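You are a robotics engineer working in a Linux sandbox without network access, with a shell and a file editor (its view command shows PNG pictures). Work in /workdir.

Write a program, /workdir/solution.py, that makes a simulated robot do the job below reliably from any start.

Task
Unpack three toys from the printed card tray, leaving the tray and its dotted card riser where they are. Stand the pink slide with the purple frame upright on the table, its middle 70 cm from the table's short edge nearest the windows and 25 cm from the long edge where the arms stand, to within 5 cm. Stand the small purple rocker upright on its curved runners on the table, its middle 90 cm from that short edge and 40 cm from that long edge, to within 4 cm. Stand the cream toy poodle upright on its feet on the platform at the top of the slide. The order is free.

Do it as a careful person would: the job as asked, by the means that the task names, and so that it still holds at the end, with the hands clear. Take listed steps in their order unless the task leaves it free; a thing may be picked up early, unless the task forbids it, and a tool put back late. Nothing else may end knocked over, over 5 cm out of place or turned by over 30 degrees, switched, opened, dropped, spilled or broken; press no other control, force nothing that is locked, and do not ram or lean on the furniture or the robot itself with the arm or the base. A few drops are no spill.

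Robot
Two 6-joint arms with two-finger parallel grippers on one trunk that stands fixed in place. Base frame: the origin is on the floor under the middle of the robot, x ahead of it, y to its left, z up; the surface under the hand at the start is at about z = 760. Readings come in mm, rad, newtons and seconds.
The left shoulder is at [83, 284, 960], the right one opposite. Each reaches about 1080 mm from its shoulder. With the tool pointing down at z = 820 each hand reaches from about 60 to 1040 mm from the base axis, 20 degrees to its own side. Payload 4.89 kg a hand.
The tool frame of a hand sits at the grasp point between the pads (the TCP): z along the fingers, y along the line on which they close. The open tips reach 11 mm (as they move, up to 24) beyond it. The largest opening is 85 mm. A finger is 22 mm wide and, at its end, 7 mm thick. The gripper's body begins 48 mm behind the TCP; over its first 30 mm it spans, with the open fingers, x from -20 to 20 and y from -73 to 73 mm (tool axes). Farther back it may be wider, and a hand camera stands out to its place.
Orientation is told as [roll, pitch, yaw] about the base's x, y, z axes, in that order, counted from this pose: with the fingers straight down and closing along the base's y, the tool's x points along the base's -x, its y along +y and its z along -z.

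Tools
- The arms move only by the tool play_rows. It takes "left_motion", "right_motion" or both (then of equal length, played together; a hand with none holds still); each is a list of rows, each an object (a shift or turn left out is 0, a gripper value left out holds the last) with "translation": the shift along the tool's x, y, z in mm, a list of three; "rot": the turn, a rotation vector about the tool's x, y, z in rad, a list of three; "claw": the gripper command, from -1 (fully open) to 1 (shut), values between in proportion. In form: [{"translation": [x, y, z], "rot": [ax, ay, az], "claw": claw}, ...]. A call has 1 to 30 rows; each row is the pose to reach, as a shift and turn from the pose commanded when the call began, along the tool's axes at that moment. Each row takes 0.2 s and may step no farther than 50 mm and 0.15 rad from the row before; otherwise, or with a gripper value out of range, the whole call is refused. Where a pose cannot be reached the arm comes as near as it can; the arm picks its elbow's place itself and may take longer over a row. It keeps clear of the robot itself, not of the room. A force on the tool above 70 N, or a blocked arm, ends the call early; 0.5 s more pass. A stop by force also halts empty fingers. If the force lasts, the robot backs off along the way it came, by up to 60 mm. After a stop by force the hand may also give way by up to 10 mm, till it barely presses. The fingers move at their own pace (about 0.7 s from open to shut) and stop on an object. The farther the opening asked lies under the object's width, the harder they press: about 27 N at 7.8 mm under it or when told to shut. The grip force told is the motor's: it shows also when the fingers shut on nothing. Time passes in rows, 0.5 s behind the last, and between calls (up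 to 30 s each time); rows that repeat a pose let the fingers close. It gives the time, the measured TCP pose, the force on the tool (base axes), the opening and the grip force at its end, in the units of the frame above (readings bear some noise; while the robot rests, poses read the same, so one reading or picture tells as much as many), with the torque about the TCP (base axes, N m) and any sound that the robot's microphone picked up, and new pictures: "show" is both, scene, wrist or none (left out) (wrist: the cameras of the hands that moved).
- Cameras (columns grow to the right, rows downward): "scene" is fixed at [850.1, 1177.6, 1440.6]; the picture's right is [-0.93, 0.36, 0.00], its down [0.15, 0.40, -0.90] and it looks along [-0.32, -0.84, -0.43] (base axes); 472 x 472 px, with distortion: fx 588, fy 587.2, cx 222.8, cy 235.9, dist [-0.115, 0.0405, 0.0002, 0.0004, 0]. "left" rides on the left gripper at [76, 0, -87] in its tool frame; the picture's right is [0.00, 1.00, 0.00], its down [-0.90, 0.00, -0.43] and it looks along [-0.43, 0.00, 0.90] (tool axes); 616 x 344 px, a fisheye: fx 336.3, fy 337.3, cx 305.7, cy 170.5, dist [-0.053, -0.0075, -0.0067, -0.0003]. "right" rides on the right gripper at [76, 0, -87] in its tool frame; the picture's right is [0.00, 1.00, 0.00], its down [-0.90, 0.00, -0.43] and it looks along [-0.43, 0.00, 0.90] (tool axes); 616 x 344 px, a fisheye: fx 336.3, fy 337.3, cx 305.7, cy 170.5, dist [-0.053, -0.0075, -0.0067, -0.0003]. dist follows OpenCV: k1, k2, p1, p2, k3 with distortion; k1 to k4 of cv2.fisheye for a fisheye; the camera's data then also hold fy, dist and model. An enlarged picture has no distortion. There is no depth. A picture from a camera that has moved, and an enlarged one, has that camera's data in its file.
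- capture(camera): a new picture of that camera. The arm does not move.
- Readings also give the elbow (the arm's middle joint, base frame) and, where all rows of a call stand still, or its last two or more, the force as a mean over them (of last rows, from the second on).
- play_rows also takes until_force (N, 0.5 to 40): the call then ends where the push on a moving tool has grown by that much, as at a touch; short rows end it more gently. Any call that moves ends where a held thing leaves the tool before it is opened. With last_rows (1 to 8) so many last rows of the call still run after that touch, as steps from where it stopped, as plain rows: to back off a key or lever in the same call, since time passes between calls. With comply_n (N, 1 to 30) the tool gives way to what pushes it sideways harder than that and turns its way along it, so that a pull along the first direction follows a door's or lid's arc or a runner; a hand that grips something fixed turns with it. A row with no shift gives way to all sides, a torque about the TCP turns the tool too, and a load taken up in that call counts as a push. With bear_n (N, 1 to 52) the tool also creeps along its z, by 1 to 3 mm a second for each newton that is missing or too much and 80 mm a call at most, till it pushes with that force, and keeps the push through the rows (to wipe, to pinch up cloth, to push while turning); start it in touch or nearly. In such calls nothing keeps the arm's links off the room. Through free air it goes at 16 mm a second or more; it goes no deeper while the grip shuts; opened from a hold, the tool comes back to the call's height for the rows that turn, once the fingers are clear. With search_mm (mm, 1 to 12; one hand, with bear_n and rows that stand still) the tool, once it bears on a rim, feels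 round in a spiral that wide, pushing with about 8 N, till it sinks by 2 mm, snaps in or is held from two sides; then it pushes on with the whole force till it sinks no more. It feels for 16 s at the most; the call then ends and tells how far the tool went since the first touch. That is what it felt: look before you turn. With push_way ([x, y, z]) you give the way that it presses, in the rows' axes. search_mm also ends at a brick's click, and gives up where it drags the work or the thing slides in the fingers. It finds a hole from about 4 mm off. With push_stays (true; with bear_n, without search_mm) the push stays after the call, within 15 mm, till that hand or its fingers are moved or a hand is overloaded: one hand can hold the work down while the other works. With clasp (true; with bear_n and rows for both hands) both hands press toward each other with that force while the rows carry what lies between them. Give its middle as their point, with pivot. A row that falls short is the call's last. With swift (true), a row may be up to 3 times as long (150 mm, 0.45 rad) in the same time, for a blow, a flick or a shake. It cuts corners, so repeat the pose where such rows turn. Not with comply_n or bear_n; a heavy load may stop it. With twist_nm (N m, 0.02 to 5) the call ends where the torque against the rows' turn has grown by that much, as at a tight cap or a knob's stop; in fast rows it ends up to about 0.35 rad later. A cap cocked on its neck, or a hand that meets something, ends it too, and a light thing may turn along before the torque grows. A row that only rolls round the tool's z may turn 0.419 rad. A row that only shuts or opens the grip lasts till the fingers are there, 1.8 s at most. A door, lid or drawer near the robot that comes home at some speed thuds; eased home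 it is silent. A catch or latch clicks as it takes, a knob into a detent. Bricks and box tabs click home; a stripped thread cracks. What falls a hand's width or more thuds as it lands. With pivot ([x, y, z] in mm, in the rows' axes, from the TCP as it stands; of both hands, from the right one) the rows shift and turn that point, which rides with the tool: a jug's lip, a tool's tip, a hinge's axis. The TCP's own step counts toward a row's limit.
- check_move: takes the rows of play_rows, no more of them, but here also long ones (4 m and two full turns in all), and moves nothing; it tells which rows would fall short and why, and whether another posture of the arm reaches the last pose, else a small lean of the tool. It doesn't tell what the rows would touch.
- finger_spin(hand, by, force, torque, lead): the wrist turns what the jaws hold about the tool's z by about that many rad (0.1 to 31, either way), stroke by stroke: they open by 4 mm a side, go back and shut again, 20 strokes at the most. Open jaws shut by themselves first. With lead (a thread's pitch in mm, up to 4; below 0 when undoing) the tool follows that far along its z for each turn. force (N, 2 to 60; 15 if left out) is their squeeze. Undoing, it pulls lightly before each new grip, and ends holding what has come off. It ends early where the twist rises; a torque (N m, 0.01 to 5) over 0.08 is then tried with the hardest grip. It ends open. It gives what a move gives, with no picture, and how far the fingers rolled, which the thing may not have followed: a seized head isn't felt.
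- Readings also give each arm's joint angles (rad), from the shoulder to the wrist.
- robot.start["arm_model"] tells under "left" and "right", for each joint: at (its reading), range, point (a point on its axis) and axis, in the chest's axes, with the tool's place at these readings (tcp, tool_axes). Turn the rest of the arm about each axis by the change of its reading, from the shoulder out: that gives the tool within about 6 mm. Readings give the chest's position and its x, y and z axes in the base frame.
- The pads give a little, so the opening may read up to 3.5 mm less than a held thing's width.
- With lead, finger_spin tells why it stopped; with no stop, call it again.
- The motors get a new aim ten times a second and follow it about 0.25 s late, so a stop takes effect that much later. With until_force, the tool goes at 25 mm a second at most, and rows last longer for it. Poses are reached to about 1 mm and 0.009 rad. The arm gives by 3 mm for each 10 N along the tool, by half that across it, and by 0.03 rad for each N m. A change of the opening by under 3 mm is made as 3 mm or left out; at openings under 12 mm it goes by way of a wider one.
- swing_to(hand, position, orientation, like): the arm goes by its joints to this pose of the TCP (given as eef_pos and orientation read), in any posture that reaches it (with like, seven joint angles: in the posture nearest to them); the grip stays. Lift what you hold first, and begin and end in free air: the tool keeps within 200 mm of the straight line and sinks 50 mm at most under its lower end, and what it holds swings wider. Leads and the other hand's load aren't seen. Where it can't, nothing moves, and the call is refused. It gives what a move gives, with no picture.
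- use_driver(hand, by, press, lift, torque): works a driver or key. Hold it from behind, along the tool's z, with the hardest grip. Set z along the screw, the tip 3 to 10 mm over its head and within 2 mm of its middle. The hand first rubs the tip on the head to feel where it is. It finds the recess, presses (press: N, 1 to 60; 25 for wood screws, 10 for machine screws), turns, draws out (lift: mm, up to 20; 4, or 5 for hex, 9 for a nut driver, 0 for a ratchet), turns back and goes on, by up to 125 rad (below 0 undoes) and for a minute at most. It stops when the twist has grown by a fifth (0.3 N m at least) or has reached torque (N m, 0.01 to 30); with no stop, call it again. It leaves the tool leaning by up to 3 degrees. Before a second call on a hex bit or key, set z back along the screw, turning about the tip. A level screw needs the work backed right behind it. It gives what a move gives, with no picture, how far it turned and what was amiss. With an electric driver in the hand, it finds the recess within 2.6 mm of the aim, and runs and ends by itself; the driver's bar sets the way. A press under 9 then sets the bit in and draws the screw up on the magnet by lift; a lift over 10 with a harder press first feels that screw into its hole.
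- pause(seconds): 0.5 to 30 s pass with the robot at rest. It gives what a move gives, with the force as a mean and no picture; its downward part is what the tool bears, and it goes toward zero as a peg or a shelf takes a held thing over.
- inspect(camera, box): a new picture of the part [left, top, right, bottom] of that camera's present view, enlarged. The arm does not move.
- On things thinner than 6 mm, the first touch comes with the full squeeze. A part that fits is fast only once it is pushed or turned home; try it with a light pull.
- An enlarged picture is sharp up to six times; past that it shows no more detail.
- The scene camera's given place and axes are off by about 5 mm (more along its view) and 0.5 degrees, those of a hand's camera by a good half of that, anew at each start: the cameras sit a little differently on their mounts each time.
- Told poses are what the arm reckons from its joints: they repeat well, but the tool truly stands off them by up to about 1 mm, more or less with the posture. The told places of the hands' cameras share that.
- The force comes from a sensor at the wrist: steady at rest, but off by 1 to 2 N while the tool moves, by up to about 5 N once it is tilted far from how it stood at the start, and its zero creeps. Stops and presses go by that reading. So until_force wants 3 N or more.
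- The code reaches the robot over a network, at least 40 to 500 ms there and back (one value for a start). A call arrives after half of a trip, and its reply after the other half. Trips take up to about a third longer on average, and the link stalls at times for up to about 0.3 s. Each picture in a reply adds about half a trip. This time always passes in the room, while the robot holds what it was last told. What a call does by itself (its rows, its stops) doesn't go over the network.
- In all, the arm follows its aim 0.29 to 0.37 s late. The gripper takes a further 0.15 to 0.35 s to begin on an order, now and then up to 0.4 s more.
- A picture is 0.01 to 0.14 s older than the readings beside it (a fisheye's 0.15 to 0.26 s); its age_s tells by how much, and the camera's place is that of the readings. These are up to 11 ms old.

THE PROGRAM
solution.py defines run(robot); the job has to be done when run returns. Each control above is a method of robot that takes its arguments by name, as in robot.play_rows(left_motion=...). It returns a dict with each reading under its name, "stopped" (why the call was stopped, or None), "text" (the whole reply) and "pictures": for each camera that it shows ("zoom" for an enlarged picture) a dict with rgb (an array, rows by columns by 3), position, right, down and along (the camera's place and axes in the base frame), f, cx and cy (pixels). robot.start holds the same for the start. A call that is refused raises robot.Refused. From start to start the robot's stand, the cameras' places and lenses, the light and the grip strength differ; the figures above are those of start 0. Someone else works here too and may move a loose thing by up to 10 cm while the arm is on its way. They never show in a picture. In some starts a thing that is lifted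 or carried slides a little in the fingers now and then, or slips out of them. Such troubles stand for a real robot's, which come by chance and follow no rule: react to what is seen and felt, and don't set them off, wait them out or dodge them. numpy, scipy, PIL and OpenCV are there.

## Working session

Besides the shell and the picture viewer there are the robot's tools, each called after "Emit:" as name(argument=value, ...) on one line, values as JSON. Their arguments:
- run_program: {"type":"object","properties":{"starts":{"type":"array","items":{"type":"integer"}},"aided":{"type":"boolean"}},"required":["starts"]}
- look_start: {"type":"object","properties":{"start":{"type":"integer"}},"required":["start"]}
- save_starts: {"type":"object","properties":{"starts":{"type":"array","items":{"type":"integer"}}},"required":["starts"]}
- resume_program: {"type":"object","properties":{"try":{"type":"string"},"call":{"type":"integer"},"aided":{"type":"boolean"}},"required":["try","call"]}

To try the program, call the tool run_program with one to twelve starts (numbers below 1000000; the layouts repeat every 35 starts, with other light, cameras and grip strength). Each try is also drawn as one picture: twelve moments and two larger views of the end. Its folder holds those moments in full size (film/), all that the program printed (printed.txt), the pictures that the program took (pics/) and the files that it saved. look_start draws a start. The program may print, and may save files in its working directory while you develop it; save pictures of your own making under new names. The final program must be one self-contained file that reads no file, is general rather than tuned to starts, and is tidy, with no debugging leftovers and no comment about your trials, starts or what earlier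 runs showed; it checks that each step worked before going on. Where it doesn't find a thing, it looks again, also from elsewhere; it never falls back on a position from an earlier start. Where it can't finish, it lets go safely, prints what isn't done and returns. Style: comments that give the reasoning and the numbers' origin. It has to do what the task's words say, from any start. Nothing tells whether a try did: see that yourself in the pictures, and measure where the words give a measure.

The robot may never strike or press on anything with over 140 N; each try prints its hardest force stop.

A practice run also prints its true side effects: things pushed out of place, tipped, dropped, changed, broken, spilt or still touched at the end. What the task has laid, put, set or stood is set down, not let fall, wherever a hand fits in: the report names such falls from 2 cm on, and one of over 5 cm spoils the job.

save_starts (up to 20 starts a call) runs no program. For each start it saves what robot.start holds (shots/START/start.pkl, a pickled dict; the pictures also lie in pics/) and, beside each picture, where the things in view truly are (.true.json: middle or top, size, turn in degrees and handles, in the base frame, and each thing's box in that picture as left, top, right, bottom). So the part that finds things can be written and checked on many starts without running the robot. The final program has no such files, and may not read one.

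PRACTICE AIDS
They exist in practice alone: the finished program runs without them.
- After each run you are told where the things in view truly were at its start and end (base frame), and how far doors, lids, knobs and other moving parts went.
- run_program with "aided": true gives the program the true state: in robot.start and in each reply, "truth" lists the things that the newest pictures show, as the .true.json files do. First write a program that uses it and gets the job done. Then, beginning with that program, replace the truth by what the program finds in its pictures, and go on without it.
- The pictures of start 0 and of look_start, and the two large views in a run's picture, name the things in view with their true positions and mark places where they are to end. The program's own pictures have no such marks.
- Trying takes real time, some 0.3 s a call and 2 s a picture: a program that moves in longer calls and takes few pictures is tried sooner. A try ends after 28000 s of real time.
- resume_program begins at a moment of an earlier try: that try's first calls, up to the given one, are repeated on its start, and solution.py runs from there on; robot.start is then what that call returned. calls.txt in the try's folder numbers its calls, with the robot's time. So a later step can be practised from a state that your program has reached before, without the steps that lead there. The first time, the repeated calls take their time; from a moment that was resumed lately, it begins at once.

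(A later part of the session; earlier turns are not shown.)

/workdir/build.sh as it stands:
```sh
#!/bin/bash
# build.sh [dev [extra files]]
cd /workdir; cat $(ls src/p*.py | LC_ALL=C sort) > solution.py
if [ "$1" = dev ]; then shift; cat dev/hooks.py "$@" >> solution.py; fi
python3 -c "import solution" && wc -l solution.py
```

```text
truly, at the start (base frame, mm): toy rocker middle [310.0, 70.0, 809.0], turned 72.0 degrees; marble table centre top [730.0, 60.0, 760.0], turned 90.0 degrees; toy slide middle [438.0, 98.0, 794.0], turned 72.0 degrees; marble table window end top [650.0, -480.0, 760.0], turned 90.0 degrees; toy poodle middle [328.0, 136.0, 811.0], turned -80.0 degrees; slide platform top [440.0, 161.0, 794.0], turned 72.0 degrees; tray front tab middle [623.0, 402.0, 774.0], turned to 38.0 degrees (shut 0.0, open 85.0); tray side flap middle [500.0, 450.0, 792.0], turned to 41.0 degrees (shut 0.0, open 85.0); big doll head middle [796.0, 322.0, 775.0], turned to -0.0 degrees (shut 0.0, open 50.0); cut plastic tie middle [493.0, 390.0, 765.0], turned 90.0 degrees; cut plastic tie middle [473.0, 359.0, 765.0], turned 90.0 degrees; cut plastic tie middle [479.0, 324.0, 765.0], turned 90.0 degrees; cut plastic tie middle [468.0, 297.0, 765.0], turned 90.0 degrees; big doll left arm middle [864.0, 370.0, 773.0], turned to -2.0 degrees (shut 0.0, open 170.0); blue dress doll head middle [673.0, -450.0, 774.0], turned to 0.9 degrees (shut 0.0, open 50.0); red dress doll head middle [923.0, 220.0, 870.0], turned to 0.3 degrees (shut 0.0, open 50.0)
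truly, at the end (base frame, mm): toy rocker middle [690.0, -48.0, 783.0], turned 60.0 degrees; marble table centre top [730.0, 60.0, 760.0], turned 90.0 degrees; toy slide middle [545.0, -256.0, 829.0], turned 45.0 degrees; marble table window end top [650.0, -480.0, 760.0], turned 90.0 degrees; toy poodle middle [589.0, -212.0, 865.0], turned -136.0 degrees; slide platform top [587.0, -213.0, 847.0], turned 45.0 degrees; blue dress doll head middle [673.0, -450.0, 774.0], turned to 0.9 degrees (shut 0.0, open 50.0); blue dress doll left arm middle [709.0, -434.0, 769.0], turned to -18.9 degrees (shut 0.0, open 170.0); blue dress doll left hair lock middle [693.0, -436.0, 762.0], turned to 0.0 degrees (shut 0.0, open 80.0); blue dress doll left hair lock end middle [713.0, -430.0, 763.0], turned to -0.0 degrees (shut 0.0, open 130.0); blue dress doll left leg middle [747.0, -442.0, 784.0], turned to 37.0 degrees (shut 0.0, open 90.0); blue dress doll middle [710.0, -450.0, 773.0], turned 90.0 degrees; blue dress doll right leg middle [746.0, -458.0, 785.0], turned to 39.0 degrees (shut 0.0, open 90.0); blue dress doll right arm middle [709.0, -466.0, 769.0], turned to -18.7 degrees (shut 0.0, open 170.0); blue dress doll right hair lock middle [693.0, -470.0, 762.0], turned to -0.0 degrees (shut 0.0, open 80.0); blue dress doll right hair lock end middle [715.0, -484.0, 763.0], turned to 0.0 degrees (shut 0.0, open 130.0)
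truly, parts that move: tray front tab turns from 0 (shut) to 85 (open) degrees: 38 at the start, 38 to 38 on the way, 38 at the end; tray side flap turns from 0 (shut) to 85 (open) degrees: 41 at the start, 41 to 41.1 on the way, 41.1 at the end; big doll head turns from 0 (shut) to 50 (open) degrees: -0 at the start, -0 to -0 on the way, -0 at the end; big doll left arm turns from 0 (shut) to 170 (open) degrees: -2 at the start, -2 to -2 on the way, -2 at the end; blue dress doll head turns from 0 (shut) to 50 (open) degrees: 0.9 at the start, 0.9 to 0.9 on the way, 0.9 at the end; red dress doll head turns from 0 (shut) to 50 (open) degrees: 0.3 at the start, 0.3 to 0.3 on the way, 0.3 at the end; blue dress doll left hair lock turns from 0 (shut) to 80 (open) degrees: 0 at the start, 0 to 0 on the way, 0 at the end; blue dress doll left arm turns from 0 (shut) to 170 (open) degrees: -18.9 at the start, -18.9 to -18.9 on the way, -18.9 at the end
All three toys stand where they should.

start 407: the program ran to its end; ended at 467 s after 265 calls; force stops 0; side effects: none; picture: runs/027_start407/film.png
truly, at the start (base frame, mm): toy rocker middle [360.0, 120.0, 809.0], turned 72.0 degrees; marble table centre top [780.0, 110.0, 760.0], turned 90.0 degrees; toy slide middle [488.0, 148.0, 794.0], turned 72.0 degrees; marble table window end top [700.0, -430.0, 760.0], turned 90.0 degrees; toy poodle middle [378.0, 186.0, 811.0], turned -80.0 degrees; slide platform top [490.0, 211.0, 794.0], turned 72.0 degrees; tray side flap middle [550.0, 500.0, 792.0], turned to 41.0 degrees (shut 0.0, open 85.0); tray front tab middle [673.0, 452.0, 774.0], turned to 38.0 degrees (shut 0.0, open 85.0); cut plastic tie middle [529.0, 374.0, 765.0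], turned 90.0 degrees; cut plastic tie middle [523.0, 409.0, 765.0], turned 90.0 degrees; cut plastic tie middle [543.0, 440.0, 765.0], turned 90.0 degrees; cut plastic tie middle [518.0, 347.0, 765.0], turned 90.0 degrees; tray corner tab middle [414.0, 524.0, 817.0], turned to 30.0 degrees (shut 0.0, open 85.0); tray front flap middle [613.0, 219.0, 771.0], turned to 14.0 degrees (shut 0.0, open 85.0); cut plastic tie middle [449.0, 420.0, 765.0], turned 90.0 degrees; printed card tray middle [477.0, 253.0, 808.0], turned 72.0 degrees
truly, at the end (base frame, mm): toy rocker middle [748.0, 2.0, 783.0], turned 46.0 degrees; marble table centre top [780.0, 110.0, 760.0], turned 90.0 degrees; toy slide middle [595.0, -199.0, 829.0], turned -45.0 degrees; marble table window end top [700.0, -430.0, 760.0], turned 90.0 degrees; toy poodle middle [640.0, -241.0, 865.0], turned -45.0 degrees; slide platform top [638.0, -242.0, 847.0], turned -45.0 degrees; blue dress doll head middle [723.0, -400.0, 774.0], turned to 0.9 degrees (shut 0.0, open 50.0); blue dress doll left arm middle [759.0, -384.0, 769.0], turned to -18.9 degrees (shut 0.0, open 170.0); blue dress doll left hair lock middle [743.0, -386.0, 762.0], turned to 0.0 degrees (shut 0.0, open 80.0); blue dress doll middle [760.0, -400.0, 773.0], turned 90.0 degrees; blue dress doll left leg middle [797.0, -392.0, 784.0], turned to 37.0 degrees (shut 0.0, open 90.0); blue dress doll left hair lock end middle [763.0, -380.0, 763.0], turned to -0.0 degrees (shut 0.0, open 130.0); blue dress doll right leg middle [796.0, -408.0, 785.0], turned to 39.0 degrees (shut 0.0, open 90.0); blue dress doll right arm middle [759.0, -416.0, 769.0], turned to -18.7 degrees (shut 0.0, open 170.0); blue dress doll right hair lock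 middle [743.0, -420.0, 762.0], turned to -0.0 degrees (shut 0.0, open 80.0); blue dress doll right hair lock end middle [765.0, -434.0, 763.0], turned to 0.0 degrees (shut 0.0, open 130.0)
truly, parts that move: tray side flap turns from 0 (shut) to 85 (open) degrees: 41 at the start, 41 to 41.1 on the way, 41.1 at the end; tray front tab turns from 0 (shut) to 85 (open) degrees: 38 at the start, 38 to 38 on the way, 38 at the end; tray corner tab turns from 0 (shut) to 85 (open) degrees: 30 at the start, 30 to 30 on the way, 30 at the end; tray front flap turns from 0 (shut) to 85 (open) degrees: 14 at the start, 14 to 14 on the way, 14 at the end; blue dress doll head turns from 0 (shut) to 50 (open) degrees: 0.9 at the start, 0.9 to 0.9 on the way, 0.9 at the end; blue dress doll left hair lock turns from 0 (shut) to 80 (open) degrees: 0 at the start, 0 to 0 on the way, 0 at the end; blue dress doll left arm turns from 0 (shut) to 170 (open) degrees: -18.9 at the start, -18.9 to -18.9 on the way, -18.9 at the end; blue dress doll left hair lock end turns from 0 (shut) to 130 (open) degrees: -0 at the start, -0 to -0 on the way, -0 at the end
All three toys stand where they should.

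start 408: the program ran to its end; ended at 594 s after 330 calls; force stops 0; side effects: none; picture: runs/027_start408/film.png
truly, at the start (base frame, mm): toy rocker middle [310.0, 120.0, 809.0], turned 72.0 degrees; marble table centre top [730.0, 110.0, 760.0], turned 90.0 degrees; toy slide middle [438.0, 148.0, 794.0], turned 72.0 degrees; marble table window end top [650.0, -430.0, 760.0], turned 90.0 degrees; toy poodle middle [328.0, 186.0, 811.0], turned -80.0 degrees; slide platform top [440.0, 211.0, 794.0], turned 72.0 degrees; tray front tab middle [623.0, 452.0, 774.0], turned to 38.0 degrees (shut 0.0, open 85.0); big doll head middle [796.0, 372.0, 775.0], turned to -0.0 degrees (shut 0.0, open 50.0); tray side flap middle [500.0, 500.0, 792.0], turned to 41.0 degrees (shut 0.0, open 85.0); red dress doll head middle [923.0, 270.0, 870.0], turned to 0.3 degrees (shut 0.0, open 50.0); cut plastic tie middle [493.0, 440.0, 765.0], turned 90.0 degrees; big doll left arm middle [864.0, 420.0, 773.0], turned to -2.0 degrees (shut 0.0, open 170.0); big doll middle [867.0, 393.0, 775.0], turned 103.0 degrees; cut plastic tie middle [473.0, 409.0, 765.0], turned 90.0 degrees; cut plastic tie middle [479.0, 374.0, 765.0], turned 90.0 degrees; big doll right arm middle [877.0, 367.0, 772.0], turned to -4.0 degrees (shut 0.0, open 170.0)
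truly, at the end (base frame, mm): toy rocker middle [695.0, 4.0, 783.0], turned 45.0 degrees; marble table centre top [730.0, 110.0, 760.0], turned 90.0 degrees; toy slide middle [543.0, -200.0, 829.0], turned -43.0 degrees; marble table window end top [650.0, -430.0, 760.0], turned 90.0 degrees; toy poodle middle [589.0, -240.0, 865.0], turned -44.0 degrees; slide platform top [587.0, -241.0, 847.0], turned -43.0 degrees; blue dress doll head middle [673.0, -400.0, 774.0], turned to 0.9 degrees (shut 0.0, open 50.0); blue dress doll left arm middle [709.0, -384.0, 769.0], turned to -18.9 degrees (shut 0.0, open 170.0); blue dress doll left hair lock middle [693.0, -386.0, 762.0], turned to 0.0 degrees (shut 0.0, open 80.0); blue dress doll middle [710.0, -400.0, 773.0], turned 90.0 degrees; blue dress doll left leg middle [747.0, -392.0, 784.0], turned to 37.0 degrees (shut 0.0, open 90.0); blue dress doll left hair lock end middle [713.0, -380.0, 763.0], turned to -0.0 degrees (shut 0.0, open 130.0); blue dress doll right leg middle [746.0, -408.0, 785.0], turned to 39.0 degrees (shut 0.0, open 90.0); blue dress doll right arm middle [709.0, -416.0, 769.0], turned to -18.7 degrees (shut 0.0, open 170.0); blue dress doll right hair lock middle [693.0, -420.0, 762.0], turned to -0.0 degrees (shut 0.0, open 80.0); blue dress doll right hair lock end middle [715.0, -434.0, 763.0], turned to 0.0 degrees (shut 0.0, open 130.0)
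truly, parts that move: tray front tab turns from 0 (shut) to 85 (open) degrees: 38 at the start, 38 to 38 on the way, 38 at the end; big doll head turns from 0 (shut) to 50 (open) degrees: -0 at the start, -0 to -0 on the way, -0 at the end; tray side flap turns from 0 (shut) to 85 (open) degrees: 41 at the start, 41 to 41.1 on the way, 41.1 at the end; red dress doll head turns from 0 (shut) to 50 (open) degrees: 0.3 at the start, 0.3 to 0.3 on the way, 0.3 at the end; big doll left arm turns from 0 (shut) to 170 (open) degrees: -2 at the start, -2 to -2 on the way, -2 at the end; big doll right arm turns from 0 (shut) to 170 (open) degrees: -4 at the start, -4 to -4 on the way, -4 at the end; tray front flap turns from 0 (shut) to 85 (open) degrees: 14 at the start, 14 to 14 on the way, 14 at the end; tray corner tab turns from 0 (shut) to 85 (open) degrees: 30 at the start, 30 to 30 on the way, 30 at the end
All three toys stand where they should.

start 409: the program ran to its end; ended at 467 s after 257 calls; force stops 0; side effects: none; picture: runs/027_start409/film.png
truly, at the start (base frame, mm): toy rocker middle [260.0, 70.0, 809.0], turned 72.0 degrees; marble table centre top [680.0, 60.0, 760.0], turned 90.0 degrees; toy slide middle [388.0, 98.0, 794.0], turned 72.0 degrees; marble table window end top [600.0, -480.0, 760.0], turned 90.0 degrees; toy poodle middle [278.0, 136.0, 811.0], turned -80.0 degrees; slide platform top [390.0, 161.0, 794.0], turned 72.0 degrees; cut plastic tie middle [429.0, 324.0, 765.0], turned 90.0 degrees; cut plastic tie middle [418.0, 297.0, 765.0], turned 90.0 degrees; cut plastic tie middle [423.0, 359.0, 765.0], turned 90.0 degrees; tray side flap middle [450.0, 450.0, 792.0], turned to 41.0 degrees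 (shut 0.0, open 85.0); tray front flap middle [513.0, 169.0, 771.0], turned to 14.0 degrees (shut 0.0, open 85.0); cut plastic tie middle [443.0, 390.0, 765.0], turned 90.0 degrees; tray front tab middle [573.0, 402.0, 774.0], turned to 38.0 degrees (shut 0.0, open 85.0); printed card tray middle [377.0, 203.0, 808.0], turned 72.0 degrees; cut plastic tie middle [349.0, 370.0, 765.0], turned 90.0 degrees; tray corner tab middle [314.0, 474.0, 817.0], turned to 30.0 degrees (shut 0.0, open 85.0)
truly, at the end (base frame, mm): toy rocker middle [652.0, -52.0, 783.0], turned 60.0 degrees; marble table centre top [680.0, 60.0, 760.0], turned 90.0 degrees; toy slide middle [499.0, -254.0, 829.0], turned 45.0 degrees; marble table window end top [600.0, -480.0, 760.0], turned 90.0 degrees; toy poodle middle [542.0, -212.0, 865.0], turned -135.0 degrees; slide platform top [542.0, -211.0, 847.0], turned 45.0 degrees; blue dress doll head middle [623.0, -450.0, 774.0], turned to 0.9 degrees (shut 0.0, open 50.0); blue dress doll left arm middle [659.0, -434.0, 769.0], turned to -18.9 degrees (shut 0.0, open 170.0); blue dress doll left hair lock middle [643.0, -436.0, 762.0], turned to 0.0 degrees (shut 0.0, open 80.0); blue dress doll left hair lock end middle [663.0, -430.0, 763.0], turned to -0.0 degrees (shut 0.0, open 130.0); blue dress doll left leg middle [697.0, -442.0, 784.0], turned to 37.0 degrees (shut 0.0, open 90.0); blue dress doll middle [660.0, -450.0, 773.0], turned 90.0 degrees; blue dress doll right leg middle [696.0, -458.0, 785.0], turned to 39.0 degrees (shut 0.0, open 90.0); blue dress doll right arm middle [659.0, -466.0, 769.0], turned to -18.7 degrees (shut 0.0, open 170.0); blue dress doll right hair lock middle [643.0, -470.0, 762.0], turned to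 -0.0 degrees (shut 0.0, open 80.0); blue dress doll right hair lock end middle [665.0, -484.0, 763.0], turned to 0.0 degrees (shut 0.0, open 130.0)
truly, parts that move: tray side flap turns from 0 (shut) to 85 (open) degrees: 41 at the start, 41 to 41.1 on the way, 41.1 at the end; tray front flap turns from 0 (shut) to 85 (open) degrees: 14 at the start, 14 to 14 on the way, 14 at the end; tray front tab turns from 0 (shut) to 85 (open) degrees: 38 at the start, 38 to 38 on the way, 38 at the end; tray corner tab turns from 0 (shut) to 85 (open) degrees: 30 at the start, 30 to 30 on the way, 30 at the end; blue dress doll head turns from 0 (shut) to 50 (open) degrees: 0.9 at the start, 0.9 to 0.9 on the way, 0.9 at the end; blue dress doll left arm turns from 0 (shut) to 170 (open) degrees: -18.9 at the start, -18.9 to -18.9 on the way, -18.9 at the end; blue dress doll left hair lock turns from 0 (shut) to 80 (open) degrees: 0 at the start, 0 to 0 on the way, 0 at the end; blue dress doll left hair lock end turns from 0 (shut) to 130 (open) degrees: -0 at the start, -0 to -0 on the way, -0 at the end
All three toys stand where they should.

start 410: the program ran to its end; ended at 544 s after 278 calls; force stops 0; side effects: none; picture: runs/027_start410/film.png
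truly, at the start (base frame, mm): toy rocker middle [310.0, 70.0, 809.0], turned 72.0 degrees; marble table centre top [730.0, 60.0, 760.0], turned 90.0 degrees; toy slide middle [438.0, 98.0, 794.0], turned 72.0 degrees; marble table window end top [650.0, -480.0, 760.0], turned 90.0 degrees; toy poodle middle [328.0, 136.0, 811.0], turned -80.0 degrees; slide platform top [440.0, 161.0, 794.0], turned 72.0 degrees; tray front flap middle [563.0, 169.0, 771.0], turned to 14.0 degrees (shut 0.0, open 85.0); cut plastic tie middle [468.0, 297.0, 765.0], turned 90.0 degrees; cut plastic tie middle [479.0, 324.0, 765.0], turned 90.0 degrees; tray front tab middle [623.0, 402.0, 774.0], turned to 38.0 degrees (shut 0.0, open 85.0); cut plastic tie middle [473.0, 359.0, 765.0], turned 90.0 degrees; cut plastic tie middle [493.0, 390.0, 765.0], turned 90.0 degrees; tray side flap middle [500.0, 450.0, 792.0], turned to 41.0 degrees (shut 0.0, open 85.0); printed card tray middle [427.0, 203.0, 808.0], turned 72.0 degrees; big doll head middle [796.0, 322.0, 775.0], turned to -0.0 degrees (shut 0.0, open 50.0); cut plastic tie middle [399.0, 370.0, 765.0], turned 90.0 degrees
truly, at the end (base frame, mm): toy rocker middle [696.0, -47.0, 783.0], turned 45.0 degrees; marble table centre top [730.0, 60.0, 760.0], turned 90.0 degrees; toy slide middle [545.0, -250.0, 829.0], turned 45.0 degrees; marble table window end top [650.0, -480.0, 760.0], turned 90.0 degrees; toy poodle middle [587.0, -206.0, 865.0], turned -136.0 degrees; slide platform top [588.0, -207.0, 847.0], turned 45.0 degrees; blue dress doll head middle [673.0, -450.0, 774.0], turned to 0.9 degrees (shut 0.0, open 50.0); blue dress doll left arm middle [709.0, -434.0, 769.0], turned to -18.9 degrees (shut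 0.0, open 170.0); blue dress doll left hair lock middle [693.0, -436.0, 762.0], turned to 0.0 degrees (shut 0.0, open 80.0); blue dress doll left hair lock end middle [713.0, -430.0, 763.0], turned to -0.0 degrees (shut 0.0, open 130.0); blue dress doll left leg middle [747.0, -442.0, 784.0], turned to 37.0 degrees (shut 0.0, open 90.0); blue dress doll middle [710.0, -450.0, 773.0], turned 90.0 degrees; blue dress doll right leg middle [746.0, -458.0, 785.0], turned to 39.0 degrees (shut 0.0, open 90.0); blue dress doll right arm middle [709.0, -466.0, 769.0], turned to -18.7 degrees (shut 0.0, open 170.0); blue dress doll right hair lock middle [693.0, -470.0, 762.0], turned to -0.0 degrees (shut 0.0, open 80.0); blue dress doll right hair lock end middle [715.0, -484.0, 763.0], turned to 0.0 degrees (shut 0.0, open 130.0)
truly, parts that move: tray front flap turns from 0 (shut) to 85 (open) degrees: 14 at the start, 14 to 14 on the way, 14 at the end; tray front tab turns from 0 (shut) to 85 (open) degrees: 38 at the start, 38 to 38 on the way, 38 at the end; tray side flap turns from 0 (shut) to 85 (open) degrees: 41 at the start, 41 to 41.1 on the way, 41.1 at the end; big doll head turns from 0 (shut) to 50 (open) degrees: -0 at the start, -0 to -0 on the way, -0 at the end; blue dress doll head turns from 0 (shut) to 50 (open) degrees: 0.9 at the start, 0.9 to 0.9 on the way, 0.9 at the end; blue dress doll right leg turns from 0 (shut) to 90 (open) degrees: 39 at the start, 39 to 39 on the way, 39 at the end; blue dress doll right hair lock end turns from 0 (shut) to 130 (open) degrees: 0 at the start, 0 to 0 on the way, 0 at the end; blue dress doll right arm turns from 0 (shut) to 170 (open) degrees: -18.7 at the start, -18.7 to -18.7 on the way, -18.7 at the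 end
All three toys stand where they should.

start 411: the program ran to its end; ended at 1551 s after 929 calls; force stops 0; side effects: none; picture: runs/027_start411/film.png
truly, at the start (base frame, mm): toy rocker middle [360.0, 120.0, 809.0], turned 72.0 degrees; marble table centre top [780.0, 110.0, 760.0], turned 90.0 degrees; toy slide middle [488.0, 148.0, 794.0], turned 72.0 degrees; marble table window end top [700.0, -430.0, 760.0], turned 90.0 degrees; toy poodle middle [378.0, 187.0, 811.0], turned -80.0 degrees; slide platform top [490.0, 211.0, 794.0], turned 72.0 degrees; tray corner tab middle [414.0, 524.0, 817.0], turned to 30.0 degrees (shut 0.0, open 85.0); cut plastic tie middle [518.0, 347.0, 765.0], turned 90.0 degrees; cut plastic tie middle [529.0, 375.0, 765.0], turned 90.0 degrees; tray side flap middle [550.0, 501.0, 792.0], turned to 41.0 degrees (shut 0.0, open 85.0); cut plastic tie middle [523.0, 410.0, 765.0], turned 90.0 degrees; cut plastic tie middle [449.0, 420.0, 765.0], turned 90.0 degrees; printed card tray middle [476.0, 253.0, 808.0], turned 72.0 degrees; cut plastic tie middle [543.0, 440.0, 765.0], turned 90.0 degrees; tray front flap middle [613.0, 219.0, 771.0], turned to 14.0 degrees (shut 0.0, open 85.0); tray front tab middle [673.0, 452.0, 774.0], turned to 38.0 degrees (shut 0.0, open 85.0)
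truly, at the end (base frame, mm): toy rocker middle [532.0, -527.0, 777.0], turned 16.0 degrees; marble table centre top [780.0, 110.0, 760.0], turned 90.0 degrees; toy slide middle [594.0, -202.0, 829.0], turned -45.0 degrees; marble table window end top [700.0, -430.0, 760.0], turned 90.0 degrees; toy poodle middle [638.0, -245.0, 865.0], turned -45.0 degrees; slide platform top [637.0, -245.0, 847.0], turned -45.0 degrees; twist tie middle [600.0, -550.0, 765.0], turned 90.0 degrees; blue dress doll head middle [723.0, -400.0, 774.0], turned to 0.9 degrees (shut 0.0, open 50.0); blue dress doll right hair lock middle [743.0, -420.0, 762.0], turned to -0.0 degrees (shut 0.0, open 80.0); blue dress doll right hair lock end middle [765.0, -433.0, 763.0], turned to 0.0 degrees (shut 0.0, open 130.0); blue dress doll right arm middle [759.0, -416.0, 769.0], turned to -18.7 degrees (shut 0.0, open 170.0); blue dress doll middle [760.0, -400.0, 773.0], turned 90.0 degrees; blue dress doll right leg middle [797.0, -408.0, 785.0], turned to 39.0 degrees (shut 0.0, open 90.0); tumbler middle [800.0, -730.0, 795.0], turned 90.0 degrees; blue dress doll left leg middle [797.0, -392.0, 784.0], turned to 37.0 degrees (shut 0.0, open 90.0); blue dress doll left arm middle [759.0, -384.0, 769.0], turned to -18.9 degrees (shut 0.0, open 170.0)
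truly, parts that move: tray corner tab turns from 0 (shut) to 85 (open) degrees: 30 at the start, 30 to 30 on the way, 30 at the end; tray side flap turns from 0 (shut) to 85 (open) degrees: 41 at the start, 41 to 41.1 on the way, 41.1 at the end; tray front flap turns from 0 (shut) to 85 (open) degrees: 14 at the start, 14 to 14 on the way, 14 at the end; tray front tab turns from 0 (shut) to 85 (open) degrees: 38 at the start, 38 to 38 on the way, 38 at the end; blue dress doll head turns from 0 (shut) to 50 (open) degrees: 0.9 at the start, 0.9 to 0.9 on the way, 0.9 at the end; blue dress doll right hair lock end turns from 0 (shut) to 130 (open) degrees: 0 at the start, 0 to 0 on the way, 0 at the end; blue dress doll right hair lock turns from 0 (shut) to 80 (open) degrees: -0 at the start, -0 to -0 on the way, -0 at the end; blue dress doll right arm turns from 0 (shut) to 170 (open) degrees: -18.7 at the start, -18.7 to -18.7 on the way, -18.7 at the end
Not in place: rocker, poodle
```

```bash
cd /workdir; ls runs/027_start411 | head; ls runs/027_start411/pics | wc -l; head -c 1500 runs/027_start411/calls.txt; cat runs/027_start411/printed.txt
```

```text
calls.txt
film
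film.png
pics
printed.txt
solution.py
394
1 3.6 s play_rows
2 3.7 s check_move
3 4.8 s play_rows
4 8.1 s play_rows
5 8.1 s capture
6 8.2 s check_move
7 9.3 s play_rows
8 11.8 s play_rows
9 11.9 s capture
10 12.0 s check_move
11 13.1 s play_rows
12 17.0 s play_rows
13 17.0 s capture
14 17.1 s check_move
15 18.2 s play_rows
16 20.9 s play_rows
17 20.9 s capture
18 21.1 s check_move
19 22.1 s play_rows
20 24.2 s play_rows
21 24.3 s capture
22 25.0 s check_move
23 26.1 s play_rows
24 30.4 s play_rows
25 30.4 s capture
26 30.6 s check_move
27 31.6 s play_rows
28 34.1 s play_rows
29 34.2 s capture
30 34.3 s check_move
31 35.4 s play_rows
32 39.3 s play_rows
33 39.3 s capture
34 39.5 s check_move
35 40.5 s play_rows
36 43.2 s play_rows
37 43.3 s capture
38 43.4 s check_move
39 44.4 s play_rows
40 46.5 s play_rows
41 46.6 s capture
42 47.8 s check_move
43 48.8 s play_rows
44 54.7 s play_rows
45 57.0 s play_rows
46 57.0 s inspect
47 57.2 s check_move
48 58.3 s play_rows
49 63.0 s play_rows
50 63.0 s inspect
51 63.2 s check_move
52 64.3 s play_rows
53 67.6 s play_rows
54 67.7 s inspect
55 67.8 s check_move
56 68.9 s play_rows
57 72.2 s play_rows
58 72.2 s inspect
59 79.2 s check_move
60 80.3 s play_rows
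61 86.2 s play_rows
62 92.1 s play_rows
63 94.3 s play_rows
64 94.4 s inspect
65 94.7 s check_move
66 95.8 s play_rows
67 101.7 s play_rows
68 103.2 s play_rows
69 103.2 s inspect
70 103.5 s check_move
71 104.6 s play_rows
72 108.7 s play_rows
73 108.8 s inspect
74 111.2 s check_move
75 111.2 s check_move
76 116.1 s play_rows
7Not in place: rocker, poodle
```

View /workdir/runs/027_start411/film.png

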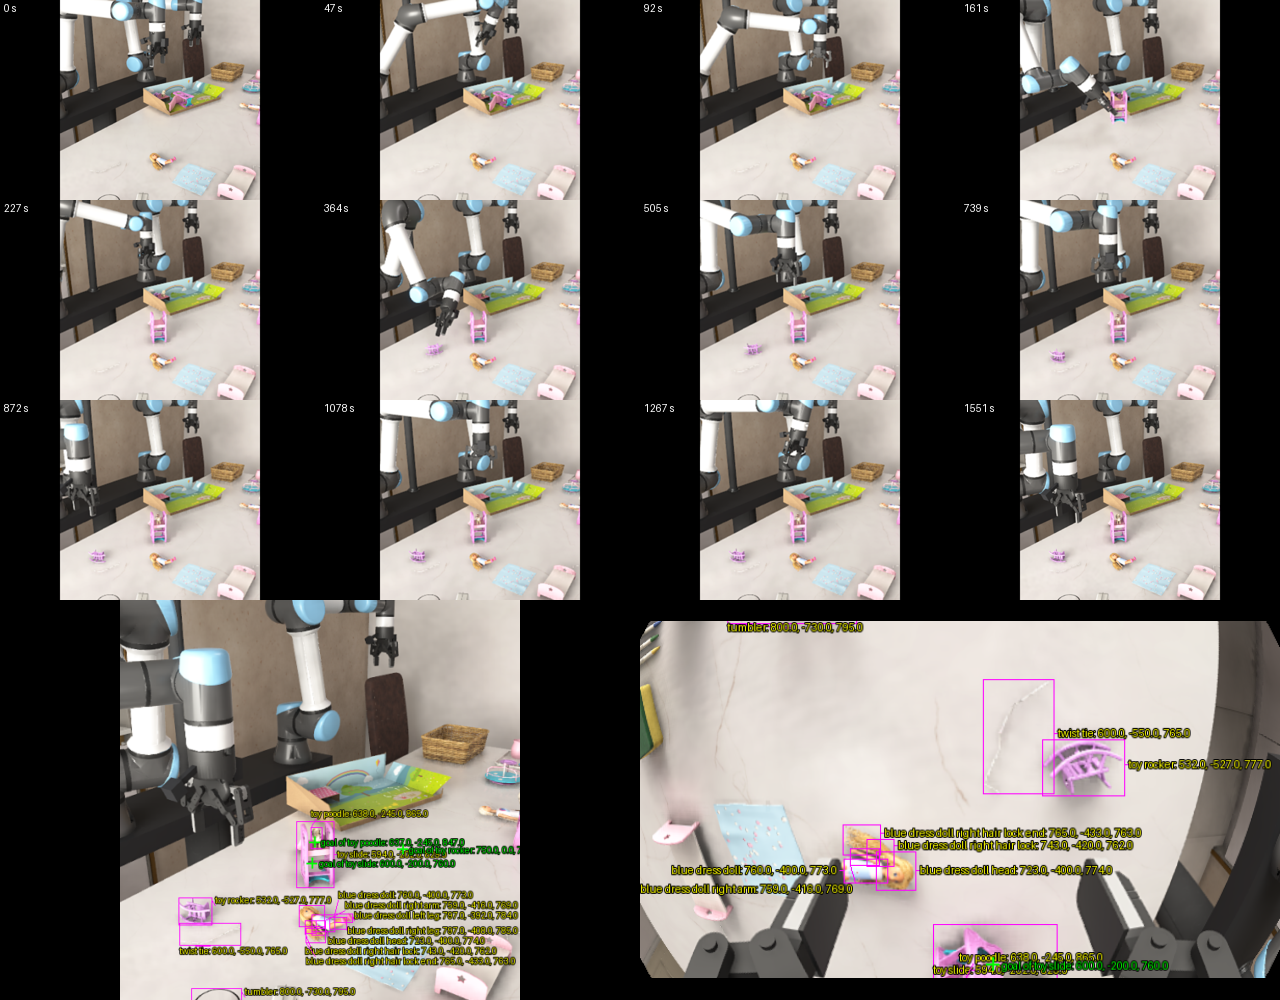

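```bash
cd /workdir && cat dev/hooks.py; ./build.sh dev; awk '{print $4}' runs/027_start411/calls.txt | sort | uniq -c; cat dev/lg.sh
```

```text
# ======================= DEV ONLY =======================
import pickle, time, traceback
LOG, VIEWS, TRUTH, CLOCK = [], [], {}, [0]
HT = {'slide': 138, 'rocker': 45, 'poodle': 38}
np.set_printoptions(precision=1, suppress=True, linewidth=200)
def log(*a): LOG.append('%6.1f ' % CLOCK[0] + ' '.join(str(x) for x in a))
def yaw_of(R): return round(np.degrees(np.arctan2(R[1, 0], R[0, 0])))
def versus(toy, pose):
    if pose is None: return 'NONE'
    c = placed(pose, UP * HT[toy.name] / 2); o = '%s y%d t%d' % (c.round().astype(int), yaw_of(pose[1]), angle(pose[1][:, 2], UP))
    t = TRUTH.get('toy ' + toy.name)
    if t: o += ' | err %s y%+d t%d/%d' % ((c - t['centre']).round().astype(int), (yaw_of(pose[1]) - t['yaw'] + 90) % 180 - 90, angle(pose[1][:, 2], UP), t['tilt'])
    return o
class Spy:
    def __init__(s, robot): s.r, s.start, s.Refused, s.n = robot, robot.start, robot.Refused, 0
    def __getattr__(s, name):
        def call(**k):
            r = getattr(s.r, name)(**k); s.n += 1
            CLOCK[0] = r.get('clock', CLOCK[0])
            for t in r.get('truth') or []: TRUTH[t['name']] = t
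            if r.get('stopped'): log('   #%d stop:' % s.n, r['stopped'][:60], 'F', r.get('right_wrist_force'), 'at', r.get('right_eef_pos'))
            if name == 'check_move' and 'fall short' in r['text']: log('   check:', r['text'][r['text'].find('fall short'):][:110].replace('\n', ' '))
            if name == 'play_rows':
                for l in r['text'].split('\n'):
                    if 'reach' in l or 'sound' in l.lower() or 'heard' in l: log('   #%d' % s.n, l[:130])
            return r
        return call
COST = [0]
def wrap(cls, name, after):
    f = getattr(cls, name)
    def g(self, *a, **k):
        t0 = time.process_time(); r = f(self, *a, **k); after(self, r, time.process_time() - t0, *a); return r
    setattr(cls, name, g)
def keep(arm, v, dt, *a):
    v.no = len(VIEWS); p = dict(v.picture); p['rgb'] = cv2.imencode('.png', p['rgb'])[1]
    VIEWS.append(dict(picture=p, tool=v.tool, width=v.width, mount=arm.mount, clock=CLOCK[0],
                      truth={n: t for n, t in TRUTH.items() if n.startswith(('toy', 'dotted', 'printed'))}))
CALLS = []
def note(kind, sc, toy, views, *extra):
    CALLS.append(dict(kind=kind, toy=toy.name, views=[getattr(v, 'no', None) for v in views], poses={t.name: p for t, p in sc.poses.items()}, white=sc.white, extra=extra))
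    return '@%d' % (len(CALLS) - 1)
_refine = refine
def refine(*a, **k):
    r = _refine(*a, **k); COST[0] = r[1]; return r
def site_no(toy, site): return ([id(s) for s in toy.sites] + [id(site)]).index(id(site))
wrap(Arm, 'view', keep)
wrap(Arm, 'grip', lambda s, r, dt, w: log('  grip', w, '->', s.width, s.reading['right_grip_force'], 'z', s.pose[0][2]))
wrap(Scene, 'identify', lambda s, r, dt, toy, views, place: log(' identify', note('identify', s, toy, views, place), toy.name, len(views), 'c%.2f' % COST[0], versus(toy, r) if r is not None else 'NONE at %s' % place))
wrap(Scene, 'confirm', lambda s, r, dt, toy, view: log(' confirm', note('confirm', s, toy, [view]), toy.name, 'c%.2f' % COST[0], versus(toy, r)))
wrap(Scene, 'in_hand', lambda s, r, dt, toy, view, held, site: log('  in_hand', note('in_hand', s, toy, [view], held, tuple(site)), 'same' if r is held else 'CHANGED', 'w', view.width, versus(toy, compose(view.tool, r))))
wrap(Scene, 'find_corner', lambda s, r, dt, *a: log('corner', r and (s.corner[0], round(np.degrees(np.arctan2(s.corner[1][1, 0], s.corner[1][0, 0])), 1))))
wrap(Scene, 'find_tray', lambda s, r, dt, *a: log('tray', r, [(s.poses[t][0][:2], yaw_of(s.poses[t][1]), TRUTH.get(n, {}).get('centre')) for t, n in ((TRAY, 'printed card tray'), (RISER, 'dotted card riser')) if t in s.poses]))
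wrap(Job, 'pick', lambda s, r, dt, toy, g: log('PICK', toy.name, 'site', site_no(toy, g.site), 'w%.1f' % g.site.width, 'y', (g.site.closing * 10).round(), 'z', (g.tool[1][:, 2] * 10).round(), 'x', (g.tool[1][:, 0] * 10).round(), 'c%.1f' % g.cost, r))
wrap(Job, 'move', lambda s, r, dt, toy: r or log('NO MOVE', toy.name))
wrap(Job, 'replan', lambda s, r, dt, pl, g: log('  replan', versus(pl.toy, r[0]).split('|')[0]))
wrap(Job, 'lower', lambda s, r, dt, toy, g, b: log('SET', toy.name, r, versus(toy, compose(s.arm.pose, inverse(g.tool))).split('|')[0]))
wrap(Job, 'go', lambda s, r, dt, goal, *a: r or log('   no go', goal[0], yaw_of(-goal[1])))
_run, _init, JOB = run, Job.__init__, []
def init(s, robot): _init(s, robot); JOB.append(s)
Job.__init__ = init
def run(robot):
    try: _run(Spy(robot))
    except Exception: log(traceback.format_exc()); print(traceback.format_exc()[-700:])
    log('end cpu %.0f' % time.process_time())
    open('log.txt', 'w').write('\n'.join(LOG) + '\n')
    pickle.dump(dict(views=VIEWS, calls=CALLS, clutter=JOB[0].scene.clutter), open('rec.pkl', 'wb'))
1682 solution.py
     35 capture
    248 check_move
    159 inspect
    487 play_rows
#!/bin/bash
# lg.sh runprefix : condensed logs
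for d in /workdir/runs/$1*; do echo "== $(basename $d)"; grep -v -E "no go|check:|  grip [1-9]|corner|^ *[0-9.]+ tray True" $d/log.txt | sed -E 's/stop: stopped in row [0-9]+ \(right hand\): the force on the tool changed?/touch/; s/  +/ /g' | cut -c1-${2:-130}; done
```

Emit:
run_program(starts=[411])

```text
start 411: the program ran to its end; ended at 3357 s after 1857 calls; force stops 0; side effects: none; picture: runs/028_start411/film.png
truly, at the start (base frame, mm): toy rocker middle [360.0, 120.0, 809.0], turned 72.0 degrees; marble table centre top [780.0, 110.0, 760.0], turned 90.0 degrees; toy slide middle [488.0, 148.0, 794.0], turned 72.0 degrees; marble table window end top [700.0, -430.0, 760.0], turned 90.0 degrees; toy poodle middle [378.0, 187.0, 811.0], turned -80.0 degrees; slide platform top [490.0, 211.0, 794.0], turned 72.0 degrees; tray corner tab middle [414.0, 524.0, 817.0], turned to 30.0 degrees (shut 0.0, open 85.0); cut plastic tie middle [518.0, 347.0, 765.0], turned 90.0 degrees; cut plastic tie middle [529.0, 375.0, 765.0], turned 90.0 degrees; tray side flap middle [550.0, 501.0, 792.0], turned to 41.0 degrees (shut 0.0, open 85.0); cut plastic tie middle [523.0, 410.0, 765.0], turned 90.0 degrees; cut plastic tie middle [449.0, 420.0, 765.0], turned 90.0 degrees; printed card tray middle [476.0, 253.0, 808.0], turned 72.0 degrees; cut plastic tie middle [543.0, 440.0, 765.0], turned 90.0 degrees; tray front flap middle [613.0, 219.0, 771.0], turned to 14.0 degrees (shut 0.0, open 85.0); tray front tab middle [673.0, 452.0, 774.0], turned to 38.0 degrees (shut 0.0, open 85.0)
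truly, at the end (base frame, mm): toy rocker middle [636.0, -509.0, 777.0], turned 77.0 degrees; marble table centre top [780.0, 110.0, 760.0], turned 90.0 degrees; toy slide middle [597.0, -203.0, 829.0], turned -45.0 degrees; marble table window end top [700.0, -430.0, 760.0], turned 90.0 degrees; toy poodle middle [640.0, -245.0, 865.0], turned -45.0 degrees; slide platform top [640.0, -246.0, 847.0], turned -45.0 degrees; tray front flap middle [613.0, 219.0, 771.0], turned to 14.0 degrees (shut 0.0, open 85.0); cut plastic tie middle [611.0, 372.0, 765.0], turned 90.0 degrees; cut plastic tie middle [518.0, 347.0, 765.0], turned 90.0 degrees; cut plastic tie middle [529.0, 375.0, 765.0], turned 90.0 degrees; cut plastic tie middle [523.0, 410.0, 765.0], turned 90.0 degrees; tray front tab middle [673.0, 452.0, 774.0], turned to 38.0 degrees (shut 0.0, open 85.0); printed card tray middle [476.0, 253.0, 808.0], turned 72.0 degrees; tray side flap middle [550.0, 501.0, 792.0], turned to 41.1 degrees (shut 0.0, open 85.0); cut plastic tie middle [449.0, 420.0, 765.0], turned 90.0 degrees; big doll head middle [846.0, 373.0, 775.0], turned to -0.0 degrees (shut 0.0, open 50.0)
truly, parts that move: tray corner tab turns from 0 (shut) to 85 (open) degrees: 30 at the start, 30 to 30 on the way, 30 at the end; tray side flap turns from 0 (shut) to 85 (open) degrees: 41 at the start, 41 to 41.1 on the way, 41.1 at the end; tray front flap turns from 0 (shut) to 85 (open) degrees: 14 at the start, 14 to 14 on the way, 14 at the end; tray front tab turns from 0 (shut) to 85 (open) degrees: 38 at the start, 38 to 38 on the way, 38 at the end; blue dress doll head turns from 0 (shut) to 50 (open) degrees: 0.9 at the start, 0.9 to 0.9 on the way, 0.9 at the end; blue dress doll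 right hair lock end turns from 0 (shut) to 130 (open) degrees: 0 at the start, 0 to 0 on the way, 0 at the end; blue dress doll right hair lock turns from 0 (shut) to 80 (open) degrees: -0 at the start, -0 to -0 on the way, -0 at the end; blue dress doll right arm turns from 0 (shut) to 170 (open) degrees: -18.7 at the start, -18.7 to -18.7 on the way, -18.7 at the end
Not in place: rocker, poodle
```

```bash
cd /workdir && dev/lg.sh 028_start411 150 | head -130; grep -c "no go" runs/028_start411/log.txt; grep "check:" runs/028_start411/log.txt | cut -c8-120 | sed -E 's/[0-9]+/N/g' | sort | uniq -c
```

```text
== 028_start411
 24.2 tray False []
 72.1 identify @0 slide 4 c0.30 [486 150 794] y71 t90
 72.1 identify @1 rocker 4 c0.15 [359 120 810] y72 t89
 72.1 identify @2 poodle 4 c0.25 [377 188 811] y99 t0
 107.7 identify @3 slide 3 c0.25 [487 149 794] y72 t90
 115.0 confirm @4 slide c0.19 [486 148 794] y73 t90
 120.1 grip 0 -> 66.7 26.7 z 820.4
 120.1 PICK slide site 0 w65.0 y [10. 0. 0.] z [ 0. 6. -8.] x [ 0. -8. -6.] c0.5 True
 122.8 in_hand @5 same w 66.7 [486 149 960] y72 t90
 126.2 in_hand @6 same w 66.3 [ 607 110 1066] y72 t90
 129.2 in_hand @7 same w 66.3 [ 716 74 1109] y72 t90
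 131.6 in_hand @8 same w 66.3 [ 668 14 1115] y50 t72
 133.9 in_hand @9 same w 66.3 [ 632 -39 1131] y22 t54
 136.3 in_hand @10 same w 66.3 [ 611 -93 1109] y-8 t33
 138.9 in_hand @11 same w 66.3 [ 602 -146 1081] y-29 t16
 141.7 in_hand @12 same w 66.3 [ 598 -203 1017] y-45 t0
 172.7 #101 touch F [-0.1, 0.5, 0.2] at [624.1, -267.2, 817.8]
 172.7 SET slide True [ 598 -203 830] y-45 t0
 202.0 identify @13 slide 3 c0.25 [ 598 -201 829] y-46 t0
 227.6 identify @14 rocker 3 c0.14 [360 121 810] y72 t89
 240.3 confirm @15 rocker c0.15 [359 120 810] y72 t89
 244.9 grip 0 -> 25.1 27.6 z 822.7
 244.9 PICK rocker site 0 w25.3 y [ 0. 0. 10.] z [ 0. 10. 0.] x [-10. 0. 0.] c0.0 True
 246.2 in_hand @16 same w 25.1 [360 121 832] y72 t90
 249.5 in_hand @17 same w 25.1 [491 141 904] y72 t90
 253.1 in_hand @18 same w 25.1 [ 624 98 1024] y72 t89
 255.8 in_hand @19 same w 25.1 [ 619 -4 1057] y72 t98
 259.2 in_hand @20 same w 25.1 [ 590 -181 1001] y69 t111
 262.2 in_hand @21 same w 25.7 [ 570 -295 936] y65 t115
 265.5 in_hand @22 same w 25.7 [ 547 -432 805] y57 t117
 269.0 #153 touch F [-2.4, 0.1, 2.7] at [552.8, -425.5, 804.1]
 269.0 SET rocker True [ 547 -432 792] y57 t117
 300.3 identify @23 rocker 3 c0.44 [ 552 -451 778] y56 t90
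 325.7 identify @24 slide 3 c0.27 [ 598 -201 829] y-45 t0
 339.8 confirm @25 rocker c0.14 [ 551 -450 778] y55 t90
 344.4 grip 0 -> 25.7 26.2 z 789.8
 344.4 PICK rocker site 0 w25.3 y [ 0. 0. 10.] z [ 0. 10. 0.] x [-10. 0. 0.] c0.0 True
 345.6 in_hand @26 same w 25.7 [ 552 -451 798] y56 t90
 348.0 in_hand @27 same w 25.7 [ 549 -443 802] y61 t101
 350.4 in_hand @28 same w 25.7 [ 547 -436 805] y60 t113
 351.9 in_hand @29 same w 25.7 [ 546 -433 806] y57 t117
 355.6 #199 touch F [-2.1, 0.5, 2.7] at [551.9, -426.1, 802.7]
 355.6 SET rocker True [ 547 -433 790] y57 t117
 387.0 identify @30 rocker 3 c0.40 [ 549 -449 778] y55 t89
 412.5 identify @31 slide 3 c0.25 [ 598 -201 829] y-46 t0
 426.9 confirm @32 rocker c0.12 [ 548 -448 778] y55 t89
 431.4 grip 0 -> 25.7 27.4 z 790.0
 431.4 PICK rocker site 0 w25.3 y [ 0. 0. 10.] z [ 0. 10. 0.] x [-10. 0. 0.] c0.0 True
 432.7 in_hand @33 same w 25.7 [ 549 -449 798] y55 t89
 435.1 in_hand @34 same w 25.7 [ 547 -479 802] y61 t104
 437.5 in_hand @35 same w 25.7 [ 547 -508 805] y58 t116
 438.9 in_hand @36 same w 25.7 [ 546 -513 805] y57 t117
 442.4 #245 touch F [-2.2, -0.1, 3.0] at [551.8, -505.7, 802.7]
 442.4 SET rocker True [ 546 -513 790] y57 t117
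 474.1 identify @37 rocker 3 c0.47 [ 547 -532 778] y55 t89
 485.4 confirm @38 rocker c0.14 [ 546 -532 778] y54 t89
 489.9 grip 0 -> 25.7 26.6 z 790.6
 489.9 PICK rocker site 0 w25.3 y [ 0. 0. 10.] z [ 0. 10. 0.] x [-10. 0. 0.] c0.0 True
 491.0 in_hand @39 same w 25.7 [ 547 -532 797] y55 t90
 493.4 in_hand @40 same w 25.7 [ 546 -524 802] y61 t103
 495.8 in_hand @41 same w 25.7 [ 547 -515 805] y59 t115
 497.2 in_hand @42 same w 25.7 [ 546 -513 805] y57 t117
 500.8 #277 touch F [-2.2, 0.2, 3.8] at [551.7, -506.0, 803.5]
 500.8 SET rocker True [ 546 -513 791] y57 t117
 532.6 identify @43 rocker 3 c0.50 [ 543 -529 778] y53 t90
 544.9 confirm @44 rocker c0.14 [ 543 -529 778] y52 t90
 549.4 grip 0 -> 25.7 26.3 z 789.9
 549.4 PICK rocker site 0 w25.3 y [ 0. 0. 10.] z [ 0. 10. 0.] x [-10. 0. 0.] c0.0 True
 550.7 in_hand @45 same w 25.7 [ 543 -530 798] y53 t89
 553.1 in_hand @46 same w 25.7 [ 544 -522 802] y61 t103
 555.4 in_hand @47 same w 25.7 [ 546 -514 805] y58 t115
 556.8 in_hand @48 same w 25.7 [ 547 -513 806] y57 t117
 560.4 #309 touch F [-2.2, 0.0, 2.5] at [552.3, -506.3, 803.2]
 560.4 SET rocker True [ 547 -513 791] y57 t117
 592.1 identify @49 rocker 3 c0.47 [ 548 -531 778] y51 t89
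 603.4 confirm @50 rocker c0.13 [ 548 -530 778] y51 t89
 608.2 grip 0 -> 25.7 26.7 z 789.8
 608.2 PICK rocker site 0 w25.3 y [ 0. 0. 10.] z [ 0. 10. 0.] x [-10. 0. 0.] c0.0 True
 609.4 in_hand @51 same w 25.7 [ 548 -531 799] y51 t90
 611.8 in_hand @52 same w 25.7 [ 547 -523 802] y60 t103
 614.2 in_hand @53 same w 25.7 [ 546 -514 805] y58 t115
 615.6 in_hand @54 same w 25.7 [ 546 -513 805] y57 t117
 619.2 #341 touch F [-2.4, 0.2, 2.6] at [551.8, -505.8, 803.0]
 619.2 SET rocker True [ 546 -513 791] y57 t117
 651.0 identify @55 rocker 3 c0.47 [ 549 -530 778] y48 t89
 662.4 confirm @56 rocker c0.12 [ 548 -529 778] y47 t89
 667.1 grip 0 -> 25.7 26.7 z 789.5
 667.1 PICK rocker site 0 w25.3 y [ 0. 0. 10.] z [ 0. 10. 0.] x [-10. 0. 0.] c0.0 True
 668.4 in_hand @57 same w 25.7 [ 549 -530 798] y48 t90
 670.8 in_hand @58 same w 25.7 [ 547 -523 803] y58 t104
 673.2 in_hand @59 same w 25.7 [ 547 -514 805] y58 t115
 674.5 in_hand @60 same w 25.7 [ 546 -513 805] y57 t117
 678.2 #373 touch F [-2.0, -0.1, 3.3] at [551.6, -505.9, 803.0]
 678.2 SET rocker True [ 546 -513 791] y57 t117
 707.4 identify @61 poodle 3 c0.25 [378 187 811] y99 t0
 717.5 confirm @62 poodle c0.22 [378 187 811] y99 t0
 722.6 grip 0 -> 45.9 26.4 z 825.6
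 722.6 PICK poodle site 0 w46.0 y [10. 0. 0.] z [ 0. -0. -10.] x [ 0. 10. -0.] c0.4 True
 738.2 confirm @63 slide c0.23 [ 597 -202 829] y-46 t0
 748.1 #406 touch F [-0.6, 0.8, 1.9] at [640.5, -244.5, 880.0]
 748.1 SET poodle True [ 641 -245 866] y135 t0
 778.7 identify @64 poodle 3 c0.42 [ 639 -245 866] y135 t0
 803.7 identify @65 slide 3 c0.24 [ 598 -202 829] y-46 t0
 832.5 identify @66 rocker 3 c0.46 [ 548 -531 778] y53 t89
 843.8 confirm @67 rocker c0.14 [ 547 -530 778] y52 t89
 848.2 grip 0 -> 25.7 26.6 z 789.8
 848.2 PICK rocker site 0 w25.3 y [ 0. 0. 10.] z [ 0. 10. 0.] x [-10. 0. 0.] c0.0 True
 849.4 in_hand @68 same w 25.7 [ 548 -530 798] y53 t90
 851.8 in_hand @69 same w 25.7 [ 546 -523 802] y61 t103
 854.2 in_hand @70 same w 25.7 [ 547 -514 805] y58 t115
 855.6 in_hand @71 same w 25.7 [ 546 -514 805] y57 t117
 859.3 #466 touch F [-2.0, 1.0, 3.0] at [551.1, -506.4, 803.0]
 859.3 SET rocker True [ 546 -513 791] y57 t117
 891.1 identify @72 rocker 3 c0.48 [ 547 -531 778] y47 t89
 902.9 confirm @73 rocker c0.12 [ 546 -530 778] y46 t89
 907.6 grip 0 -> 25.7 26.7 z 790.3
 907.6 PICK rocker site 0 w25.3 y [ 0. 0. 10.] z [ 0. 10. 0.] x [-10. 0. 0.] c0.0 True
 908.9 in_hand @74 same w 25.7 [ 546 -530 798] y47 t90
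 911.3 in_hand @75 same w 25.7 [ 546 -523 803] y57 t104
 913.7 in_hand @76 same w 25.7 [ 546 -515 805] y58 t115
 915.0 in_hand @77 same w 25.7 [ 547 -512 805] y57 t117
 918.6 #498 touch F [-2.1, 0.4, 3.0] at [552.4, -505.3, 803.1]
 918.6 SET rocker True [ 547 -512 791] y57 t117
 950.4 identify @78 rocker 3 c0.45 [ 550 -530 778] y53 t89
 962.0 confirm @79 rocker c0.13 [ 549 -529 778] y52 t89
 966.6 grip 0 -> 25.7 26.5 z 790.4
 966.6 PICK rocker site 0 w25.3 y [ 0. 0. 10.] z [ 0. 10. 0.] x [-10. 0. 0.] c0.0 True
 967.7 in_hand @80 same w 25.7 [ 550 -530 798] y53 t89
 970.1 in_hand @81 same w 25.7 [ 548 -523 802] y61 t103
2
```

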